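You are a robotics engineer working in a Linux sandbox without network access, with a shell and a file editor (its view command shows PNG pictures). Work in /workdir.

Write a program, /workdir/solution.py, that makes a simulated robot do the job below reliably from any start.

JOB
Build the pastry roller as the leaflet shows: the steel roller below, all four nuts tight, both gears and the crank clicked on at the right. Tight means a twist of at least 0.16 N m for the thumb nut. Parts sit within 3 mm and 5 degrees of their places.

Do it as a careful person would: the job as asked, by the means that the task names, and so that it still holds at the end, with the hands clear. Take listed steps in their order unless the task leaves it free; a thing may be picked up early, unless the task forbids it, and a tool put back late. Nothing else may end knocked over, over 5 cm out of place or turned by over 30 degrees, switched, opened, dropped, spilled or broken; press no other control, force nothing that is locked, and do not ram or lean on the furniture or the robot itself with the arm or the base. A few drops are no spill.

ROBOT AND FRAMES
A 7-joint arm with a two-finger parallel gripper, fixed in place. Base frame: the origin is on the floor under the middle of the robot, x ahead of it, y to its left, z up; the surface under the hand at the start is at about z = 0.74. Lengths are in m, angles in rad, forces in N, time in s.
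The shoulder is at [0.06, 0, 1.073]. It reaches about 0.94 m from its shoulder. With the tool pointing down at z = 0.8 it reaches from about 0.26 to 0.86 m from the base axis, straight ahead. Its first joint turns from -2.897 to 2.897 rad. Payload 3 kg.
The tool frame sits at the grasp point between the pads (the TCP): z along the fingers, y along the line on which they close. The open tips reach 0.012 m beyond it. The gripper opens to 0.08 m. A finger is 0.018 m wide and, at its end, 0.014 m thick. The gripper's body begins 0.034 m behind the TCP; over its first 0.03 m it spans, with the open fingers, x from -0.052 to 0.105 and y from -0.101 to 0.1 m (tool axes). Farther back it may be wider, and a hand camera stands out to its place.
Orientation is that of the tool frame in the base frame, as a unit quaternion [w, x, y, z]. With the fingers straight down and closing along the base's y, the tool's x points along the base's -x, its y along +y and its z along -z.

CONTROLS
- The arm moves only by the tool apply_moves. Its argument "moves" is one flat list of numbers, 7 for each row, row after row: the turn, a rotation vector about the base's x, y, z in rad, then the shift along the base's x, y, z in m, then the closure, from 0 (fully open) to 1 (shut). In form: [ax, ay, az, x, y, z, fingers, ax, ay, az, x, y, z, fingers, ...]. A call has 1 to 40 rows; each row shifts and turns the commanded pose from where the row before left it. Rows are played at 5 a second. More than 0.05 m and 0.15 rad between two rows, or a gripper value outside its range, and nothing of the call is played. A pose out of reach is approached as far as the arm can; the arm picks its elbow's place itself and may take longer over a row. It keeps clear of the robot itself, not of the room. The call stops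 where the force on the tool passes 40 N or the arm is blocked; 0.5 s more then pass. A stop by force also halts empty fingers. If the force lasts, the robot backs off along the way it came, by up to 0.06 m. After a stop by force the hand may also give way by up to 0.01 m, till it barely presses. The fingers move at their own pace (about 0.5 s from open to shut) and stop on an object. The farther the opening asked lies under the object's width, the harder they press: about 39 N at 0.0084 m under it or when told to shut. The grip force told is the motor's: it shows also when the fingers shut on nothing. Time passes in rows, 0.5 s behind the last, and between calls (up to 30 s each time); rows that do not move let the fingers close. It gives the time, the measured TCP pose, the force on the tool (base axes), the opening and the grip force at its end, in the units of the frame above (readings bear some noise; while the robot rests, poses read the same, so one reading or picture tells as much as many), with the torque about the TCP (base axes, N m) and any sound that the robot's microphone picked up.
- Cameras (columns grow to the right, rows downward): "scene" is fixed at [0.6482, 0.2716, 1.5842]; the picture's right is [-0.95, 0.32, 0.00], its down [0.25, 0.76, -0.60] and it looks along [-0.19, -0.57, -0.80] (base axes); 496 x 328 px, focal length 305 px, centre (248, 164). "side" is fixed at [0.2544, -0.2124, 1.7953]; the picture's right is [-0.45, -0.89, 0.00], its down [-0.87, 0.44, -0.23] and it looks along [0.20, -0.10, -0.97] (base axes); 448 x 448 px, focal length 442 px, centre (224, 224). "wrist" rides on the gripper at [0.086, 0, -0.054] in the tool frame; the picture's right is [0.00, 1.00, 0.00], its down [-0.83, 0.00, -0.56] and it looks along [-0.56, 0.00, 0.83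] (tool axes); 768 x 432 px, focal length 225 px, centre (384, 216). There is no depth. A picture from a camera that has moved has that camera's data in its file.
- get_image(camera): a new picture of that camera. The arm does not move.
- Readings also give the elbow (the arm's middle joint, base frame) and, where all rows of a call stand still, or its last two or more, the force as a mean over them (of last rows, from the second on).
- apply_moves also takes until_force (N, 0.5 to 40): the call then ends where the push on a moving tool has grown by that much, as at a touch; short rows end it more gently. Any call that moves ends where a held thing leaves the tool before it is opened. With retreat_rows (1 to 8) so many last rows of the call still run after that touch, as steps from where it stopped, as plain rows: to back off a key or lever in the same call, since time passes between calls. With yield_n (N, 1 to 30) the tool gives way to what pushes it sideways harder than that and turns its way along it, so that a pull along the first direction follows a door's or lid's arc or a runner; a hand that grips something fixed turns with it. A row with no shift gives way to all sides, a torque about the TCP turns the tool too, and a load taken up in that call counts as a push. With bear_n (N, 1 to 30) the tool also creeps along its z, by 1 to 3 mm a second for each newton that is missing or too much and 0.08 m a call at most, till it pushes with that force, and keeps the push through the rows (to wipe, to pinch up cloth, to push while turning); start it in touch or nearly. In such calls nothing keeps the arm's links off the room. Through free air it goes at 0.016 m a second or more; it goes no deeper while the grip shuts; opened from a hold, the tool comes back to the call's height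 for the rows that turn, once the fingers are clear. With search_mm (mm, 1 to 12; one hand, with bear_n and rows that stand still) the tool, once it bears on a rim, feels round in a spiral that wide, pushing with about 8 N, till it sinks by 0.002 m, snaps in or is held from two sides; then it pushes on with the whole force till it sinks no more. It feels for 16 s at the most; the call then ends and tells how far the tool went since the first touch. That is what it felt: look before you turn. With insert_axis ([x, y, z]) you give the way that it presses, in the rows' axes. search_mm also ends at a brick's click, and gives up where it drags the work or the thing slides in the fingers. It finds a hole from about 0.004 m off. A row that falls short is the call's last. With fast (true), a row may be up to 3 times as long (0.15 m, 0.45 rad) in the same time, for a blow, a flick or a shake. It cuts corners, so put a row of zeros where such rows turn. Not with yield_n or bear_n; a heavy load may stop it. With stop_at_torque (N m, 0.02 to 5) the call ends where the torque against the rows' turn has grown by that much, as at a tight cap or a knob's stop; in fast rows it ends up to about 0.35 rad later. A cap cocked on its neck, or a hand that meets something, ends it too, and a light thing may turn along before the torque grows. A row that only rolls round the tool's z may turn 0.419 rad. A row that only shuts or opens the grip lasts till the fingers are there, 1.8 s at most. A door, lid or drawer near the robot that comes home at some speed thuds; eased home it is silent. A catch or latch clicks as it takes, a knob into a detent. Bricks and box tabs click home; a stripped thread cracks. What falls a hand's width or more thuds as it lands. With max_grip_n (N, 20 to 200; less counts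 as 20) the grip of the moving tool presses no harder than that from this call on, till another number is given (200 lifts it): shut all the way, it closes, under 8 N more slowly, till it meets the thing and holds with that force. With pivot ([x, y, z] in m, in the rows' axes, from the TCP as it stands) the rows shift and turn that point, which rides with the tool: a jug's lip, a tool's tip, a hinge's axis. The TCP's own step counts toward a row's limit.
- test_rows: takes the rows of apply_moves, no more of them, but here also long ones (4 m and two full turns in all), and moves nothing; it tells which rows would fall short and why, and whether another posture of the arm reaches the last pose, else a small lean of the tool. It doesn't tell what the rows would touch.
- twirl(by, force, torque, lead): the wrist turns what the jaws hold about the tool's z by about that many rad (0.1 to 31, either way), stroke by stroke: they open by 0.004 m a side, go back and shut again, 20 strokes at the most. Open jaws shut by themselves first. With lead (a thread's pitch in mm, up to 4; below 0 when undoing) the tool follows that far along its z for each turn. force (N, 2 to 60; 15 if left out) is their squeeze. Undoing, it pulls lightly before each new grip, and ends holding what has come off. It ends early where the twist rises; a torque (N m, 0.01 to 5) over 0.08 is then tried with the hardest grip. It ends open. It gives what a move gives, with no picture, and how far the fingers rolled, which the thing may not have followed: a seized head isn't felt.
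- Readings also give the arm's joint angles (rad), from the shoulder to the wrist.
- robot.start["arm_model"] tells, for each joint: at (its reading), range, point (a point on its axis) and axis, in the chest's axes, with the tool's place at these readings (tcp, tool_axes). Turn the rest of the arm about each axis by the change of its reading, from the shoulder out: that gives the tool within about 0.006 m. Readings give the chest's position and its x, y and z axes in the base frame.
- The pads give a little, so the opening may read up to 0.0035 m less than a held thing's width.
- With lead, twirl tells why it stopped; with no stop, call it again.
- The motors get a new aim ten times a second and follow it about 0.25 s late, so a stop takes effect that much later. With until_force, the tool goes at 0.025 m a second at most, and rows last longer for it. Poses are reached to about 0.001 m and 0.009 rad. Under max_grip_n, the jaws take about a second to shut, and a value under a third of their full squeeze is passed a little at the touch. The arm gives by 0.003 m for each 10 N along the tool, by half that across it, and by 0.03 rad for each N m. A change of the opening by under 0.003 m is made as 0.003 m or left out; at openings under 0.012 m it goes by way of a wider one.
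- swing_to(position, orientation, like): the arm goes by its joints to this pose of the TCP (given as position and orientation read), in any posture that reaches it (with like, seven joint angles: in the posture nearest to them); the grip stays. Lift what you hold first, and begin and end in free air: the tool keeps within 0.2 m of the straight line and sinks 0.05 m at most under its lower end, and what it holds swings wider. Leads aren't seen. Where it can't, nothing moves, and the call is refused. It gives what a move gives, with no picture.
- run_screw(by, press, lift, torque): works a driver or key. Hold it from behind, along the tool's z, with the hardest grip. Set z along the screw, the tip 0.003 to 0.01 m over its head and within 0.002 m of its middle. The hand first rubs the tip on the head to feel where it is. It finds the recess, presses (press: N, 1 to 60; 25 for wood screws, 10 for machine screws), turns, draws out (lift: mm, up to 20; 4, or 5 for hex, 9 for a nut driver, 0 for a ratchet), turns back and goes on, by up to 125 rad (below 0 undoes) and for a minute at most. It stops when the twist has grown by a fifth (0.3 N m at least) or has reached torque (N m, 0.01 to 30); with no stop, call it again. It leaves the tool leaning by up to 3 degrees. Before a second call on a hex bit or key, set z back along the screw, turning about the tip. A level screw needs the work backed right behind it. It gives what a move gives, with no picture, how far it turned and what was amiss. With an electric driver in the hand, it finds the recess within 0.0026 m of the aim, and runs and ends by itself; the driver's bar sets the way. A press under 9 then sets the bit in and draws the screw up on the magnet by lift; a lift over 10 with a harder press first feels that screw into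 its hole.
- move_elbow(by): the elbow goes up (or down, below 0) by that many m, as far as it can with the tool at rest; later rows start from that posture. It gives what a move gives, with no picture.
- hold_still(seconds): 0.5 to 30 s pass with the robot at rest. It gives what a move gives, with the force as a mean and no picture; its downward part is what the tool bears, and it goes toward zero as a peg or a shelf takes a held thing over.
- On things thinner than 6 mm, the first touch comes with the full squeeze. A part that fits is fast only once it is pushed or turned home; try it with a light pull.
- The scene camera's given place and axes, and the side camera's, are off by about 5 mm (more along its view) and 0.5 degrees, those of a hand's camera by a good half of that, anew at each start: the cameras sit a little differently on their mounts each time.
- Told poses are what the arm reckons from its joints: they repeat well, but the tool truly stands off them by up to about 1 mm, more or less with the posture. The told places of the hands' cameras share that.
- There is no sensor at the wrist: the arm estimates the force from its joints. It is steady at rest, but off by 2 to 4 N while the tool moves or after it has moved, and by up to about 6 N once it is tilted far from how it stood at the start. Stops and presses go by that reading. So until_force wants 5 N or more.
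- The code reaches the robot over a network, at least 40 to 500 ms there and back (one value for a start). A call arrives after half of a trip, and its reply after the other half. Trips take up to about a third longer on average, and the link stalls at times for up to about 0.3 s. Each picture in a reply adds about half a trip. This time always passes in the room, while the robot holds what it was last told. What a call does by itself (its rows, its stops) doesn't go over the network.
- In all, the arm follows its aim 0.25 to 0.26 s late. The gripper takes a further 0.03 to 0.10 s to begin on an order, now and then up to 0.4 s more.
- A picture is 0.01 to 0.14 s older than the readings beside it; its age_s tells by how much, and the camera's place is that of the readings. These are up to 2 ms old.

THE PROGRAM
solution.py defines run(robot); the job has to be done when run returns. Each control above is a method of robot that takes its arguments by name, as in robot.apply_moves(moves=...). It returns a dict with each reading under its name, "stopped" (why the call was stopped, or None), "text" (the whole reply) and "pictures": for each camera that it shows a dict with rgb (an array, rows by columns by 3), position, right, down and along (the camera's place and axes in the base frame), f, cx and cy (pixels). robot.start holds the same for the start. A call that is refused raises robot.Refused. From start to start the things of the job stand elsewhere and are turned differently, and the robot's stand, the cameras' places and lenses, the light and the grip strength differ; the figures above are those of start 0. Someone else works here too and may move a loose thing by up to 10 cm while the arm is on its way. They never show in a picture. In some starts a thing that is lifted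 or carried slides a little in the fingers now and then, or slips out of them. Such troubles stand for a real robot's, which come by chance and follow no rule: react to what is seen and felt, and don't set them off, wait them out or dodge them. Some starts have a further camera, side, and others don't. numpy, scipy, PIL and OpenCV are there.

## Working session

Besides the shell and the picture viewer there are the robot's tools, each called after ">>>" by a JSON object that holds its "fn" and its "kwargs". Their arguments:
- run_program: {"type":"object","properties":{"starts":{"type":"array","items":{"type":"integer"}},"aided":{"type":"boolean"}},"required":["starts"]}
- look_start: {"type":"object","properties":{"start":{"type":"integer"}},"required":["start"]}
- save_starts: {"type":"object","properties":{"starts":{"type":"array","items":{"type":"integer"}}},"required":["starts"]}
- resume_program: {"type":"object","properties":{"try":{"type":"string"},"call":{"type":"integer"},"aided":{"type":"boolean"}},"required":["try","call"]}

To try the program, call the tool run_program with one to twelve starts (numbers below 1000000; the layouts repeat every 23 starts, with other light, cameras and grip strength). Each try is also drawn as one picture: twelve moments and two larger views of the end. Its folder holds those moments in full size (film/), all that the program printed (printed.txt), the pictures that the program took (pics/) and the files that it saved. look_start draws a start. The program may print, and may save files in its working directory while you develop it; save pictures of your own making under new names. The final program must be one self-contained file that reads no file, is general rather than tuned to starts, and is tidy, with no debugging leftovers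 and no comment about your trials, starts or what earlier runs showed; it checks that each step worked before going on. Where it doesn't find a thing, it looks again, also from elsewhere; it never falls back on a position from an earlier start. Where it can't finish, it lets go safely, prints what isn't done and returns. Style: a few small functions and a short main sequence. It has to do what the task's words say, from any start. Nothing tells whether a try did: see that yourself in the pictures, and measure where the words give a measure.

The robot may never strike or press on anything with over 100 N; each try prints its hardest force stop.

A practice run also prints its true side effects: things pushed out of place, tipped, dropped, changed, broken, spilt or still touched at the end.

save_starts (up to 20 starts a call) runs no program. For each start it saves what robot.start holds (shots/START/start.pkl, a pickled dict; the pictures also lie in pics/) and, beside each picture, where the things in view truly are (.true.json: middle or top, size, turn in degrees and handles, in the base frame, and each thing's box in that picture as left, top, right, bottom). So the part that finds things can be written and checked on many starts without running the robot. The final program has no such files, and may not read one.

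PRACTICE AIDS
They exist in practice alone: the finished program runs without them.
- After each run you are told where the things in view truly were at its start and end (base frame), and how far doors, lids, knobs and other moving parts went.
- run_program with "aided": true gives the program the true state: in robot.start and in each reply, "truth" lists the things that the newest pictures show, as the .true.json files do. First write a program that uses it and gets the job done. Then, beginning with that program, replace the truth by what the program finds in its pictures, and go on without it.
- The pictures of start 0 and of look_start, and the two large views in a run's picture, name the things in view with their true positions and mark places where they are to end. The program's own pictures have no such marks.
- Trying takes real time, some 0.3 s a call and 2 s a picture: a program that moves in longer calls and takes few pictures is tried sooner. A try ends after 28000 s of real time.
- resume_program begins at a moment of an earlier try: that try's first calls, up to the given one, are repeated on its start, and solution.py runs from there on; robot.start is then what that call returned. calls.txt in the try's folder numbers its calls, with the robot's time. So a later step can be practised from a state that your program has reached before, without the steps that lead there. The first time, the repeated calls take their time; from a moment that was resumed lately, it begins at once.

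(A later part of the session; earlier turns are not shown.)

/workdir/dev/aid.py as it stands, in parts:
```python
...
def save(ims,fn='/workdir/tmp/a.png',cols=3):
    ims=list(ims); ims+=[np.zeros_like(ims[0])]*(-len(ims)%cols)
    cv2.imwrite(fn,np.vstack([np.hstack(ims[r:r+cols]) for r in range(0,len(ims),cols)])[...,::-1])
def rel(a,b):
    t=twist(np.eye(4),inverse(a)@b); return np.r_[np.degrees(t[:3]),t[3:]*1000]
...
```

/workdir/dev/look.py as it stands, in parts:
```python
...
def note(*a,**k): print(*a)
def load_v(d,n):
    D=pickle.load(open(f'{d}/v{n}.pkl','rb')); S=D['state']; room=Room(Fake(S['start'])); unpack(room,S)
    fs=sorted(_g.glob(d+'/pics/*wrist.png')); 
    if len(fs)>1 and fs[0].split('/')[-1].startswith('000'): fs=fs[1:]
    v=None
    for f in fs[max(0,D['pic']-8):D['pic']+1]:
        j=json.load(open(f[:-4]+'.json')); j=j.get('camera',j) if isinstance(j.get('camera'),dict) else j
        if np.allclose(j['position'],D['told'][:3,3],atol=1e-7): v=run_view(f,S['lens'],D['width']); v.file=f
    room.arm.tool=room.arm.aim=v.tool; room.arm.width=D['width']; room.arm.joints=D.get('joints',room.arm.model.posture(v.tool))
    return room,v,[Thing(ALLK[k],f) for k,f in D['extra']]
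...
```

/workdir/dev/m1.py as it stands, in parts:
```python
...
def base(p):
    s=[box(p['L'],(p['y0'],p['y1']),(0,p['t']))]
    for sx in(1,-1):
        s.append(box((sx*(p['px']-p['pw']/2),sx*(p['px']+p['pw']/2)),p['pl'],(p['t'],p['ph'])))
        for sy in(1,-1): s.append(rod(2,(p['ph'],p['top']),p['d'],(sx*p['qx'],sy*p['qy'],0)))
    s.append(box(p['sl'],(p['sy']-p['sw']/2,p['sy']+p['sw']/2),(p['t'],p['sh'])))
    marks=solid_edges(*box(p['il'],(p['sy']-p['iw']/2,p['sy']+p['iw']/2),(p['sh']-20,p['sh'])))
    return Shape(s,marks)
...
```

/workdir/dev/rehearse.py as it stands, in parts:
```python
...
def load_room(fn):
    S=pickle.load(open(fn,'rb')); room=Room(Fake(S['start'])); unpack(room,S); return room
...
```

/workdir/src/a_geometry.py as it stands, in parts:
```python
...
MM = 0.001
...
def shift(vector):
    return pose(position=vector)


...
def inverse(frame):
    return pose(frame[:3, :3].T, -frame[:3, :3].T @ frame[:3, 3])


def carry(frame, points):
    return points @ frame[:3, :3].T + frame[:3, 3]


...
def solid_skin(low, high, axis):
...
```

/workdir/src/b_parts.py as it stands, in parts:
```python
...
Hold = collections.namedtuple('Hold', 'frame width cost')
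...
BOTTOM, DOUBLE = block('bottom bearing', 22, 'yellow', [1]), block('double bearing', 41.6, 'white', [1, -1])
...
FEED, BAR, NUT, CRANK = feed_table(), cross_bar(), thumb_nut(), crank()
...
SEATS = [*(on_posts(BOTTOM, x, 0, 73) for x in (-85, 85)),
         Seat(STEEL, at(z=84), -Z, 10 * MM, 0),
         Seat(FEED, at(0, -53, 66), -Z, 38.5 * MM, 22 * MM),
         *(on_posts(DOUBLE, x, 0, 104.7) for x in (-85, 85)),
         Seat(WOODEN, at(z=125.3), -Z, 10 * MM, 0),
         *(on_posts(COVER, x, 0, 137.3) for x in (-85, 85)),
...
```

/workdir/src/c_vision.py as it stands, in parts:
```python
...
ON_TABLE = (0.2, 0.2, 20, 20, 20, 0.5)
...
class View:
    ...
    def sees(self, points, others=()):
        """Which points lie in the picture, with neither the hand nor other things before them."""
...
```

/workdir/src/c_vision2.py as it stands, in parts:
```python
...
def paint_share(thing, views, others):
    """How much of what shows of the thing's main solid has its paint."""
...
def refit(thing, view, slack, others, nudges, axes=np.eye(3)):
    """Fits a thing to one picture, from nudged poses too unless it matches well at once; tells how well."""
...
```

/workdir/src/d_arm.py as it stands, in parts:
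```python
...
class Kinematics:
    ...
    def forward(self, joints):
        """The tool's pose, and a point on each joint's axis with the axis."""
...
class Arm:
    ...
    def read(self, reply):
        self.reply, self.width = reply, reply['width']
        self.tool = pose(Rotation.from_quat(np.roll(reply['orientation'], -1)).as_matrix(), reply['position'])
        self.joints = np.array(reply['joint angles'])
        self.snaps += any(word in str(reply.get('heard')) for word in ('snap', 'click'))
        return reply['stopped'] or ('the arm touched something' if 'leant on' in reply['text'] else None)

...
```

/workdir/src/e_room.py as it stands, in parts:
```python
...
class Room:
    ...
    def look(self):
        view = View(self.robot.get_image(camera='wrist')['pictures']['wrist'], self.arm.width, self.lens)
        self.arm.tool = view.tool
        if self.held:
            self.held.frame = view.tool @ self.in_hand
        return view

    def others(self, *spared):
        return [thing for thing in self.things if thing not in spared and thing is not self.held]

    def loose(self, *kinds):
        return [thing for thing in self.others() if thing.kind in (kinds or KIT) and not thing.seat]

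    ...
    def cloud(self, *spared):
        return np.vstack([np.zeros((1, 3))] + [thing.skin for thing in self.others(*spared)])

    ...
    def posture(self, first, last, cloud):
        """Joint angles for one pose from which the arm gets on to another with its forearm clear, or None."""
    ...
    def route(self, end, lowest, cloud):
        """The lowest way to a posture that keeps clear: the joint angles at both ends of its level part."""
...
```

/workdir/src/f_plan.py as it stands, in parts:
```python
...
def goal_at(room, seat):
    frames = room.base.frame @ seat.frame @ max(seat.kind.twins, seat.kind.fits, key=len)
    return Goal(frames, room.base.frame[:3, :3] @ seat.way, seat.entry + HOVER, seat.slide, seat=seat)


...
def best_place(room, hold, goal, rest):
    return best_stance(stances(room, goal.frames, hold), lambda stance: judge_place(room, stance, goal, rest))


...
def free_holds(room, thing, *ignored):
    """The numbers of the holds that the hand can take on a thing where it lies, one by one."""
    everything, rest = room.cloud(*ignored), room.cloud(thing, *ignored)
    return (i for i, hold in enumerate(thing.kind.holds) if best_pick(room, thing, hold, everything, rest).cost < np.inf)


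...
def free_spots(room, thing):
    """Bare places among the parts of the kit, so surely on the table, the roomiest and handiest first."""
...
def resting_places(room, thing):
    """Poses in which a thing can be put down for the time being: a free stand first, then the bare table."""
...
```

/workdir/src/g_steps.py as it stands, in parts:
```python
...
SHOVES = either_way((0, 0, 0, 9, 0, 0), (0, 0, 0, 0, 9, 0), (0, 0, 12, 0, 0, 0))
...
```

View /workdir/tmp/a.png

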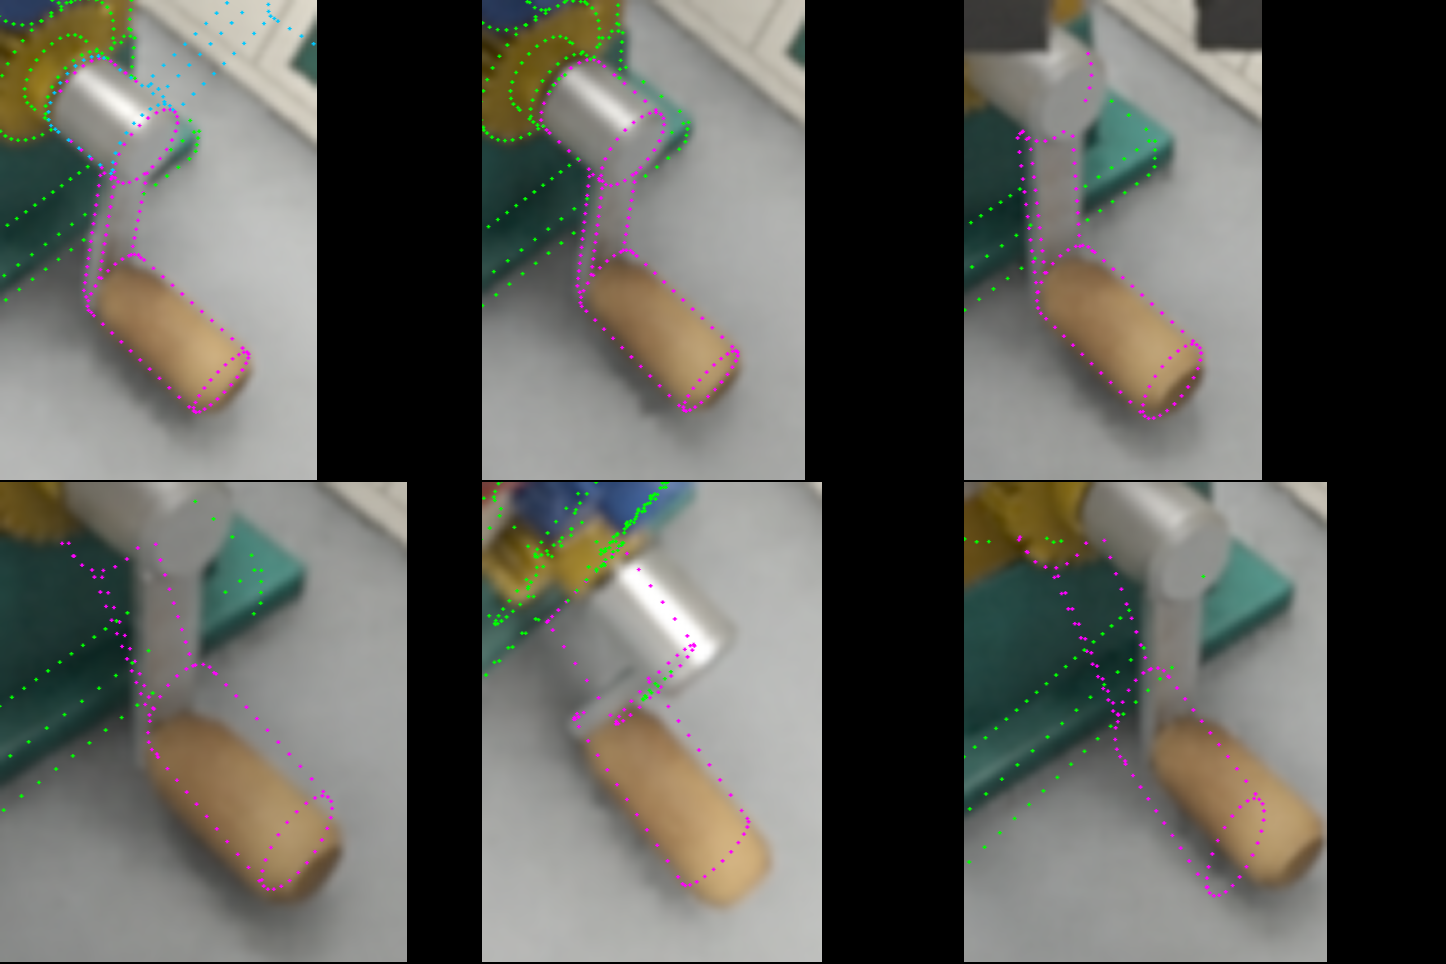

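```bash
cd /workdir; cat > tmp/t13.py <<'E'
exec(open('/workdir/dev/look.py').read().split("if __name__")[0])
for s in (0,3,10):
    room=load_room(_g.glob(f'/workdir/runs/029_start{s}/state_end*')[0]); R=room.base.frame[:3,:3]; print(s,'ortho err',np.abs(R@R.T-np.eye(3)).max())
for s in (5,7):
    room=load_room(_g.glob(f'/workdir/runs/029_start{s}/state_17*')[0]); seat=SEATS[17]; goal=goal_at(room,seat); th=room.loose(CRANK)[0]
    R=room.base.frame[:3,:3]; print(s,'ortho err',np.abs(R@R.T-np.eye(3)).max())
    print(rel(room.base.frame,th.frame), th.frame[:3,3])
    print('free',list(free_holds(room,th)))
    rest=room.cloud(th)
    print('place',[i for i,h in enumerate(CRANK.holds) if best_place(room,h,goal,rest).cost<np.inf])
    print('spots',free_spots(room,th),len(resting_places(room,th)))
E
OMP_NUM_THREADS=1 timeout 500 python3 tmp/t13.py; python3 - <<'E'
import cv2,glob,numpy as np
ims=[cv2.imread(f'/workdir/runs/029_start{s}/film.png')[600:] for s in (5,7)]
cv2.imwrite('/workdir/tmp/a.png',np.vstack(ims))
E
```

```text
0 ortho err 0.7603061426531172
3 ortho err 1.4934209424666278e-10
10 ortho err 0.0001209189331863314
5 ortho err 0.0009419896161835251
[ 87.49  24.98  25.11 200.43  10.73  10.79] [ 0.69 -0.13  0.75]
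free []
place [0, 1, 2, 3, 4, 5, 6, 7, 20, 21, 22, 23, 24, 25, 26, 27]
spots [array([0.47, 0.01, 0.74]), array([0.65, 0.37, 0.74]), array([0.71, 0.31, 0.74])] 72
7 ortho err 0.020501220527120445
[  90.05   -2.38   -2.11  180.06 -102.03   11.47] [0.74 0.24 0.75]
free []
place [4, 5, 20, 21, 22, 23, 24, 25]
spots [array([0.44, 0.59, 0.74]), array([0.56, 0.2 , 0.74]), array([0.74, 0.2 , 0.74])] 72
```

View /workdir/tmp/a.png

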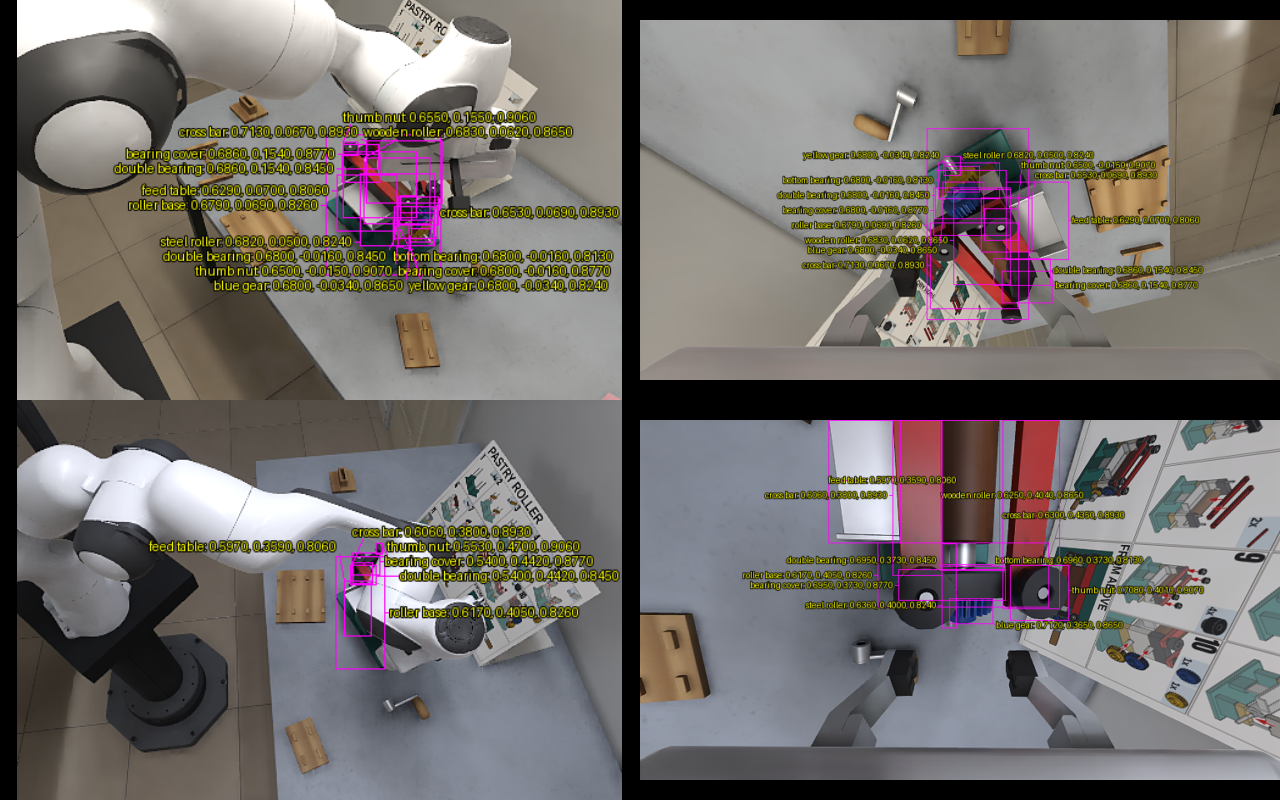

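```bash
cd /workdir; echo == 8; grep -A30 "SEAT 15" runs/029_start8/log.txt | cut -c1-130; echo == 3; grep -A75 "SEAT 7" runs/029_start3/log.txt | cut -c1-110 | head -60; echo == 10; grep -A70 "SEAT 13" runs/029_start10/log.txt | cut -c1-110
```

```text
== 8
#620 SEAT 15 yellow gear cpu 134 wall 1113 
#620 plan yellow gear True 4.7 [ -0. -170.  -0.  5.  0.  5.] 
#624 relook 0.56 [-0. -0. -0.8 -0.3 0.5 0. ] 
#626 grip None -1.4 
#628 sight 1.0 1.0 [ 0. -0. -0.  0.4 -0.2 0.2] [111]
#632 TROUBLE the yellow gear slipped out [112]
#634 inspect 0.0 [-0.  0.6 0.1 0.6 -0.2 -0.2] [113]
#646 base 0.62 0.62 [-0.  0.1 -0.  0.5] [-0.1 0.3 0.1 0.5] 
#646 again 0.07 [ 0.  0.4 0.6 -0.8 -0.9 -0.6] [114]
#659 TROUBLE the yellow gear cannot be gripped [115]
#659 GAVE UP the yellow gear cannot be gripped 
== 3
#272 SEAT 7 bearing cover cpu 58 wall 290 
#272 plan bearing cover True 0.8 [127. 127.  0.  0.  0.  7.] 
#276 relook 0.87 [ 0. -0.  0.  0.2 -1. -0.2] 
#278 grip None -0.3 
#280 sight 0.91 0.93 [ 0.  0.3 0.  0.1 0.1 -0.3] [51]
#283 TROUBLE the bearing cover slipped out [52]
#284 inspect 0.06 [ 0. -1.6 0.6 0.1 0.5 0. ] [53]
#296 base 0.72 0.72 [-0.1 0.2 0.3 -0.1] [-0.1 0.3 0.4 -0.1] 
#296 again 0.04 [-0.5 2.4 1.  0.6 -0.3 1.1] [54]
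#308 plan bearing cover True 0.8 [127. 127.  0.  0.  0.  7.] 
#312 relook 0.98 [ 0. -0.  0.1 -0.7 -4.1 -0.1] 
#314 grip None -0.3 
#316 sight 0.94 0.91 [0. 0.1 0. 0.6 0.1 0.2] [55]
#320 sight 0.89 0.87 [ 0.  0.1 -0.  0.2 0. -0.1] [56]
#320 base 0.67 0.68 [-0.  0.1 0.3 -0.1] [-0.  0.2 0.4 -0.1] 
#322 sight 0.89 0.87 [ 0.  0.1 -0.  0.1 0. -0.1] [57]
#324 sight 0.89 0.89 [-0. 0. 0. 0. -0. -0.] [58]
#326 sight 0.71 0.7 [ 0. -0.2 -0.  0.1 -0. -0.1] [59]
#326 went 13.2 13.1 [0.1, -1.7, -0.8] 0 
#329 inspect 0.86 [ 0.2 -0.2 0.6 -0.1 0.5 -0.4] [60]
#329 TRUE [-1.1 -0.2 0.1] 
#329 SEAT 8 bearing cover cpu 66 wall 339 
#329 plan bearing cover False 5.7 [ 12. -12. 89.  0. 15. -7.] 
#333 relook 0.82 [-0.1 0.  0.6 -0.8 -1.8 0.1] 
#335 grip None -0.3 
#337 sight 0.5 0.95 [-0.7 -2.9 -0.3 0.6 -0.1 -2.2] [61]
#341 sight 0.92 0.95 [ 0.  0.1 -0. -0.  0. -0.1] [62]
#344 plan bearing cover False 0.8 [ 69. -69. 69.  0. 15.  7.] 
#348 relook 0.99 [-0.  2.9 -0. -0.4 -0.1 -1. ] 
#350 grip None -0.3 
#352 sight 0.87 0.86 [-0.1 0.1 0.1 0.1 0.1 -0. ] [63]
#356 sight 0.88 0.88 [-0. -0. 0. 0. 0. 0.] [64]
#359 plan bearing cover False 0.8 [ 69. -69. 69.  0. 15.  7.] 
#363 relook 0.97 [-0.  0.1 -0. -0.5 -0.1 -0.8] 
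#365 grip None -0.3 
#367 sight 0.89 0.87 [ 0.1 -0.1 0. -0.8 0. -0.5] [65]
#371 sight 0.88 0.86 [ 0.  0.  0. -0.1 0. -0.1] [66]
#374 plan bearing cover False 0.8 [ 69. -69. 69.  0. 15.  7.] 
#378 relook 0.96 [-0. -0.5 -0. -0.3 -0.1 0.4] 
#380 grip None -0.3 
#382 sight 0.88 0.89 [-0.1 -0.2 0.  0.1 0.1 0.2] [67]
#386 sight 0.87 0.87 [-0. -0.1 0. -0.  0.  0.1] [68]
#389 plan bearing cover False 0.8 [ 69. -69. 69.  0. 15.  7.] 
#393 relook 0.95 [-0. -0.1 -0.  0.6 -0.1 -0.1] 
#395 grip None -0.3 
#397 sight 0.86 0.86 [-0.1 -0.1 0. -0.  0.1 0. ] [69]
#401 sight 0.87 0.88 [-0. -0. 0. -0. 0. 0.] [70]
#404 plan bearing cover False 0.8 [ 69. -69. 69.  0. 15.  7.] 
#408 relook 0.95 [-0. -0.4 -0. -0. -0.1 0.8] 
#410 grip None -0.3 
#412 sight 0.85 0.85 [ 0. -0.1 0.  0.1 0.1 0.1] [71]
#416 sight 0.86 0.87 [ 0. -0.1 0.  0.  0.  0.1] [72]
#419 plan bearing cover False 0.8 [ 69. -69. 69.  0. 15.  7.] 
#423 relook 0.96 [-0.  0. -0.  0.1 -0.1 0.6] 
#425 grip None -0.3 
#427 sight 0.87 0.89 [-0.1 -0.1 0.  0.6 0.1 0.4] [73]
#431 sight 0.88 0.89 [ 0. -0.1 0.  0.1 0.  0.1] [74]
#434 plan bearing cover False 0.8 [ 69. -69. 69.  0. 15.  7.] 
#438 relook 0.98 [-0. -0.3 -0.  0.3 -0.1 -0.6] 
#440 grip None -0.3 
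== 10
#487 SEAT 13 thumb nut cpu 116 wall 756 
#487 plan thumb nut True 3.7 [ 0. 170.  0.  0.  0.  9.] 
#491 relook 0.91 [ 0.  0.  0.  1.3 0.6 -0.1] 
#493 grip None -1.4 
#495 sight 0.48 0.68 [ 0. -0. -0.  0.7 0.  0.4] [111]
#499 sight 0.58 0.65 [ 0.  0. -0.  0.2 -0.  0.1] [112]
#499 base 0.71 0.71 [ 0.1 -0.3 0.1 -0.3] [ 0.1 -0.4 0.1 -0.2] 
#501 sight 0.61 0.69 [-0.  0.  0.  0.1 0. -0.1] [113]
#503 sight 0.57 0.62 [ 0.  0. -0. -0.  0. -0.1] [114]
#505 sight 0.41 0.59 [-0.  0.1 0.  0.2 -0.  0.2] [115]
#505 went 13.7 0.0 [-0.6, 0.0, 0.6] 0 
#508 sight 0.5 0.61 [ 0. 0. -0. 0. 0. -0.] [116]
#508 went 7.6 0.0 [0.7, 0.2, 0.7] 0 
#511 inspect 0.74 [ 0.2 0. -0. -1.  0.  6.9] [117]
#523 base 0.75 0.75 [-0.1 0.3 0.5 0.1] [-0.1 0.2 0.6 0.1] 
#523 again 0.84 [-0.4 0.1 -0. -0. -0.2 8.4] [118]
#528 twirl None 14.992 5.4 5.8 
#530 twirl None 14.992 2.4 4.7 
#532 twirl the twist at the wrist rose to the torque asked for 7.662 0.9 1.7 
#534 inspect 0.72 [ 0.3 -0.3 0. -0.4 0.1 -0.2] [119]
#534 TRUE [-170.  -0.5  -1.2] 
#534 SEAT 14 thumb nut cpu 133 wall 922 
#534 plan thumb nut True 4.6 [174.  0. 47.  0.  0.  9.] 
#538 relook 0.59 [-0.  0. 11.9 0.6 0.4 0.1] 
#539 TROUBLE the thumb nut has moved [120]
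#539 plan thumb nut True 4.6 [174.  0. 47.  0.  0.  9.] 
#543 relook 0.69 [-0.  0. -0.2 0.2 -0.  0.1] 
#545 grip None -1.4 
#547 sight 0.43 0.72 [-0. -0. -0.  0.5 -0.  0.4] [121]
#550 TROUBLE swing_to was refused: it found no way there; nothing moved [122]
#554 sight 0.47 0.74 [0. 0. 0. 0.1 0. 0. ] [123]
#557 plan thumb nut True 4.6 [174.  0. 47.  0.  0.  9.] 
#561 relook 0.57 [ 0.  0. -0.3 -0.1 0.2 0.1] 
#563 grip None -1.4 
#565 sight 0.39 0.69 [ 0. -0.  0.  0.2 0.  0.1] [124]
#568 TROUBLE swing_to was refused: it found no way there; nothing moved [125]
#572 sight 0.49 0.72 [ 0. -0. 0. 0. -0. 0.] [126]
#575 plan thumb nut True 4.6 [174.  0. 47.  0.  0.  9.] 
#579 relook 0.45 [ 0.  0.  0.  0.7 -0.4 0.1] 
#580 TROUBLE the thumb nut is not as it was [127]
#581 inspect 0.0 [ 0. 0. -0. 0. 0. 0.] [128]
#593 base 0.71 0.71 [-0.1 -0.2 -0.5 0.2] [-0.1 -0.3 -0.5 0.1] 
#593 again 0.02 [-0.3 -0.  0. -0.1 1.2 -0.9] [129]
#605 plan thumb nut True 4.7 [174.  0. 47.  0.  0.  9.] 
#609 relook 0.43 [-0. -0. -0.9 0.9 0.2 0. ] 
#611 grip None -1.0 
#613 sight 0.61 0.71 [-0. -0.1 -0. -0.2 -0.1 -0.4] [130]
#616 TROUBLE swing_to was refused: it found no way there; nothing moved [131]
#620 sight 0.68 0.66 [ 0.  0.  0. -0.1 0. -0.1] [132]
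#623 plan thumb nut True 4.7 [ -0. -150.  -0.  0.  0.  9.] 
#627 relook 0.07 [-0.  0. -0.9 -0.2 -0.9 0. ] 
#628 TROUBLE the thumb nut is not as it was [133]
#629 inspect 0.0 [ 0. -0. -0. 0. 0. 0.] [134]
#641 base 0.71 0.71 [ 0.  0. -0.2 -0. ] [ 0.1 -0. -0.2 -0. ] 
#641 again 0.0 [-0.3 0.3 -0.  0.4 1.3 -1.3] [135]
#653 plan thumb nut True 4.7 [174.  0. 47.  0.  0.  9.] 
#657 relook 0.36 [-0. -0. -1.5 0.8 0.2 0. ] 
#659 grip None -1.4 
#661 sight 0.65 0.75 [-0. -0. -0.  0.3 -0.  0.2] [136]
#664 TROUBLE swing_to was refused: it found no way there; nothing moved [137]
#668 sight 0.61 0.64 [-0. -0. -0. 0. -0. 0.] [138]
#671 plan thumb nut True 4.7 [174.  0. 47.  0.  0.  9.] 
#675 relook 0.27 [-0.  0. -1.2 1. -0.7 0. ] 
#676 TROUBLE the thumb nut is not as it was [139]
#677 inspect 0.0 [-0. -0. -0. 0. 0. 0.] [140]
#689 base 0.7 0.7 [-0.  0.1 0.1 -0.1] [ 0.  0.  0. -0.1] 
#689 again 0.01 [ 0.5 -0.2 0. -0.3 -0.3 1.5] [141]
#701 plan thumb nut True 4.7 [ -0. -160.  -0.  0.  0.  9.] 
#705 relook 0.75 [ 0.  0.  0.5 0.2 -0.4 -0. ] 
#707 grip None -1.4 
#709 sight 0.56 0.67 [0. 0. 0. 0.2 0. 0.1] [142]
```

```bash
cd /workdir; grep -B2 -A0 REFUSED runs/029_start10/calls.log | cut -c1-420 | head -8; for s in 3 5 7 8; do grep -B1 -A7 -E "not as it was|has moved" runs/029_start$s/log.txt | grep -E "relook|TROUBLE" | head -8 | cut -c1-100; echo; done
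```

```text
#547 get_image {'camera': 'wrist'} | taken
#548 apply_moves {'moves': '5 rows'} | t: 1392.1 | position: [0.7465, -0.2807, 0.9946] | orientation: [-0.076, 0.917, 0.3, 0.25] | force: [-0.2, -0.1, -0.8] | torque: [-0.01, -0.15, -0.12] | width: 0.0266 | finger_force: 28.5 | joint angles: [-0.503, 0.56, 0.045, 1.559, 0.599, 0.85, 1.679]
#549 swing_to REFUSED it found no way there; nothing moved
--
#565 get_image {'camera': 'wrist'} | taken
#566 apply_moves {'moves': '5 rows'} | t: 1431.4 | position: [0.7475, -0.2821, 0.9938] | orientation: [-0.077, 0.921, 0.292, 0.246] | force: [-1.8, 0.9, -1.8] | torque: [-0.02, -0.24, -0.09] | width: 0.0266 | finger_force: 29.5 | joint angles: [-0.513, 0.565, 0.056, 1.552, 0.581, 0.852, 1.707]
#567 swing_to REFUSED it found no way there; nothing moved
--
#225 relook 0.27 [ 0.  0.  -2.6 -1.1 -12.7 -0.3] 
#226 TROUBLE the wooden roller is not as it was [42]
#255 relook 0.72 [ 0. -0. -0.  0.6 0.2 0.2] 
#678 relook 0.95 [-0.  0.2 -0. -0.3 -0.2 13.2] 
#679 TROUBLE the bearing cover has moved [107]
#684 relook 0.83 [ 0.  0.2 -0. -0.1 -0.2 1.3] 
#699 relook 0.97 [-0. -0.1 -0.  0.2 -0.1 -0.7] 
#789 relook 0.94 [-0. -0.5 -0.  0.8 -0.1 12.8] 

#121 relook 0.69 [ -0.  -0.1 -2.4 -0. -10.7 -0.5] 
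#122 TROUBLE the steel roller has moved [13]
#126 relook 0.7 [-0. -0.  0. -0.1 -0.1 -0.3] 
#211 relook 0.32 [-0.  0. -0.3 3. -9.5 -0. ] 
#212 TROUBLE the wooden roller is not as it was [38]
#241 relook 0.69 [-0.  0.1 -0. -0.1 -0.1 0.8] 

#159 relook 0.47 [ 0.  0.1 0. -0.1 0.2 0.2] 
#160 TROUBLE the steel roller is not as it was [17]
#189 relook 0.35 [-0.  0.1 -0.  0.1 -0.4 0.5] 
#590 relook 0.48 [-0.  0. -3.7 -1.3 0.8 0.2] 
#591 TROUBLE the yellow gear is not as it was [110]
#607 relook 0.57 [ 0. -0.  0.4 1.9 0.6 0.1] 

#117 relook 0.0 [0. 0. 0. 0. 0. 0.] 
#118 TROUBLE the bottom bearing is not as it was [7]
#148 relook 0.94 [ 0.1 0. -0.1 0.2 0.6 0.2] 
#271 relook 0.0 [ 0.  0. -0.  0.3 0.3 -0.3] 
#272 TROUBLE the double bearing is not as it was [38]
#302 relook 0.0 [ 0.  0.  0.2 0. -0.3 0.3] 
```

```bash
cd /workdir; OMP_NUM_THREADS=1 python3 dev/look.py 029_start3:42 029_start5:38 029_start7:17 029_start7:110 029_start8:38 029_start10:133; sed -i "s/def load_v/def load_v/" dev/look.py; cat > tmp/m2.py <<'E'
exec(open('/workdir/dev/look.py').read().split("if __name__")[0])
ims=[]
for a in sys.argv[1:]:
    d,n=a.split(':'); room,v,ex=load_v(_g.glob('/workdir/runs/'+d)[0],n)
    im=(255*(np.clip(v.image,0,255)/255.)**0.75).astype(np.uint8)[::-1,::-1][:330,160:608]; ims.append(im)
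save(ims,cols=3)
E
OMP_NUM_THREADS=1 python3 tmp/m2.py 029_start3:42 029_start5:38 029_start7:17 029_start7:110 029_start8:38 029_start10:133 029_start8:7 029_start8:115 029_start10:139
```

```text
(no output)
```

View /workdir/tmp/a.png

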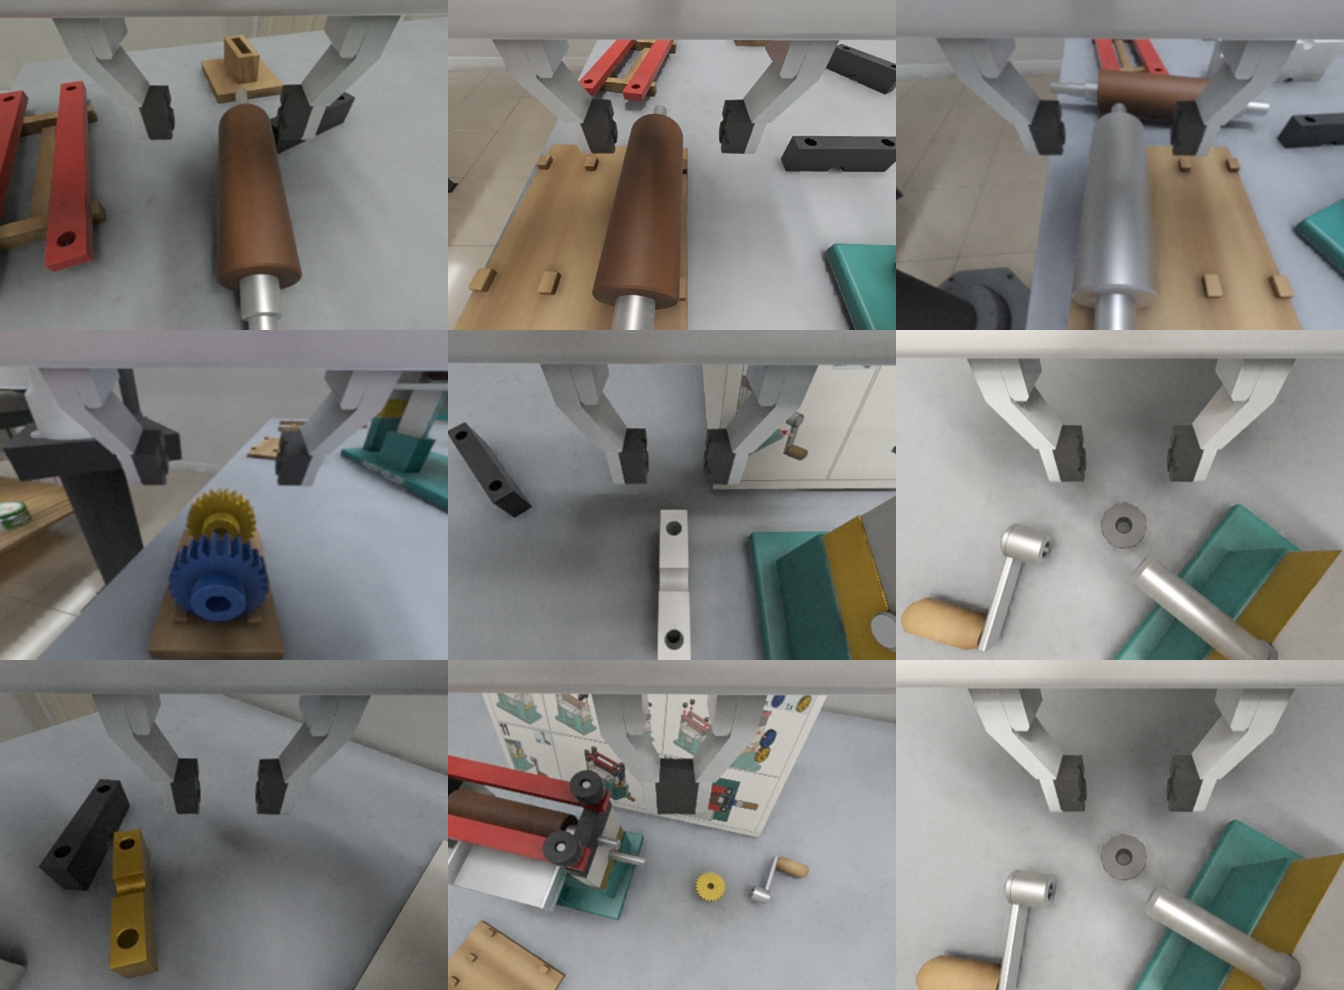

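```bash
cd /workdir; cat > tmp/t14.py <<'E'
exec(open('/workdir/dev/look.py').read().split("if __name__")[0])
room,v,_=load_v('/workdir/runs/029_start10',121); seat=SEATS[14]; goal=goal_at(room,seat)
hold=Hold(inverse(room.in_hand),room.grip,0); st=best_place(room,hold,goal._replace(margin=0.3*MM),room.cloud())
g=[shift(-b*goal.way)@st.tool for b in (goal.lead,0)]; cloud=room.cloud(); end=room.posture(*g,cloud); up,over=room.route(end,0.1,cloud)
print(st.cost,up,over,end,room.arm.model.limits.T,sep='\n'); print(room.arm.model.forward(over)[0])
room,v,_=load_v('/workdir/runs/029_start8',38); 
c=v.colours; print(c[150:200:10,384], c[20:400:40,300])
E
OMP_NUM_THREADS=1 timeout 500 python3 tmp/t14.py; grep -h -c REFUSED runs/029_start*/calls.log; grep -h REFUSED runs/029_start*/calls.log | cut -d' ' -f2- | sort | uniq -c
```

```text
0.6849044254217116
[-0.52  0.57  0.06  1.55  0.58  0.86  1.69]
[-0.11  0.79 -0.08  1.13 -0.49  1.28 -1.38]
[-0.12  0.82 -0.08  1.17 -0.5   1.22 -1.35]
[[-2.86 -1.73 -2.86  0.1  -2.86 -0.58 -3.65]
 [ 2.86  1.73  2.86  3.04  2.86  3.12  2.08]]
[[-0.18 -0.98 -0.1   0.79]
 [-0.85  0.2  -0.49 -0.21]
 [ 0.5  -0.   -0.87  1.  ]
 [ 0.    0.    0.    1.  ]]
[[34.2   0.1   1.34]
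 [33.07  0.11  1.33]
 [38.33  0.11  1.13]
 [27.92  0.1   1.2 ]
 [35.14  0.14  0.92]] [[261.     0.02   1.12]
 [237.08   0.01   0.96]
 [201.56   0.01   0.6 ]
 [250.96   0.02   0.39]
 [172.64   0.29   0.31]
 [169.19   0.45   0.62]
 [ 39.6    0.04   0.57]
 [ 35.24   0.13   0.86]
 [ 62.38   0.04   0.59]
 [ 59.63   0.01   0.61]]
0
6
0
0
0
12
     18 swing_to REFUSED it found no way there; nothing moved
```

```bash
cd /workdir; cat > tmp/t14.py <<'E'
exec(open('/workdir/dev/look.py').read().split("if __name__")[0])
room,v,_=load_v('/workdir/runs/029_start8',38); 
r0=load_room(_g.glob('/workdir/runs/029_start8/state_4_*')[0])
th=min(r0.loose(DOUBLE),key=lambda t:np.linalg.norm(t.heart-v.tool[:3,3]))
o=room.others()
print(refit(th,v,ON_TABLE,o,SHOVES),paint_share(th,[v],o),paint_share(th,[v],[]))
points = solid_skin(*th.kind.shape.solids[0]); print(len(points)); points = carry(th.frame, points[::len(points) // 150 + 1]); print(v.sees(points,[th]).sum(), v.sees(points,[th,*o]).sum())
print(carry(inverse(th.frame),points)[:20]*1000)
E
OMP_NUM_THREADS=1 timeout 500 python3 tmp/t14.py
```

```text
0.9893617021276596 0.0 0.0
516
0 0
[[ -8.   -42.   -20.8 ]
 [ -8.   -42.    -2.31]
 [ -8.   -42.    16.18]
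 [ -4.   -42.   -11.56]
 [ -4.   -42.     6.93]
 [  0.   -42.   -20.8 ]
 [  0.   -42.    -2.31]
 [  0.   -42.    16.18]
 [  4.   -42.   -11.56]
 [  4.   -42.     6.93]
 [  8.   -42.   -20.8 ]
 [  8.   -42.    -2.31]
 [  8.   -42.    16.18]
 [ -8.   -37.06 -11.56]
 [ -8.   -37.06   6.93]
 [ -4.   -37.06 -20.8 ]
 [  4.   -37.06 -20.8 ]
 [  8.   -37.06 -11.56]
 [  8.   -37.06   6.93]
 [ -8.   -32.12 -20.8 ]]
```

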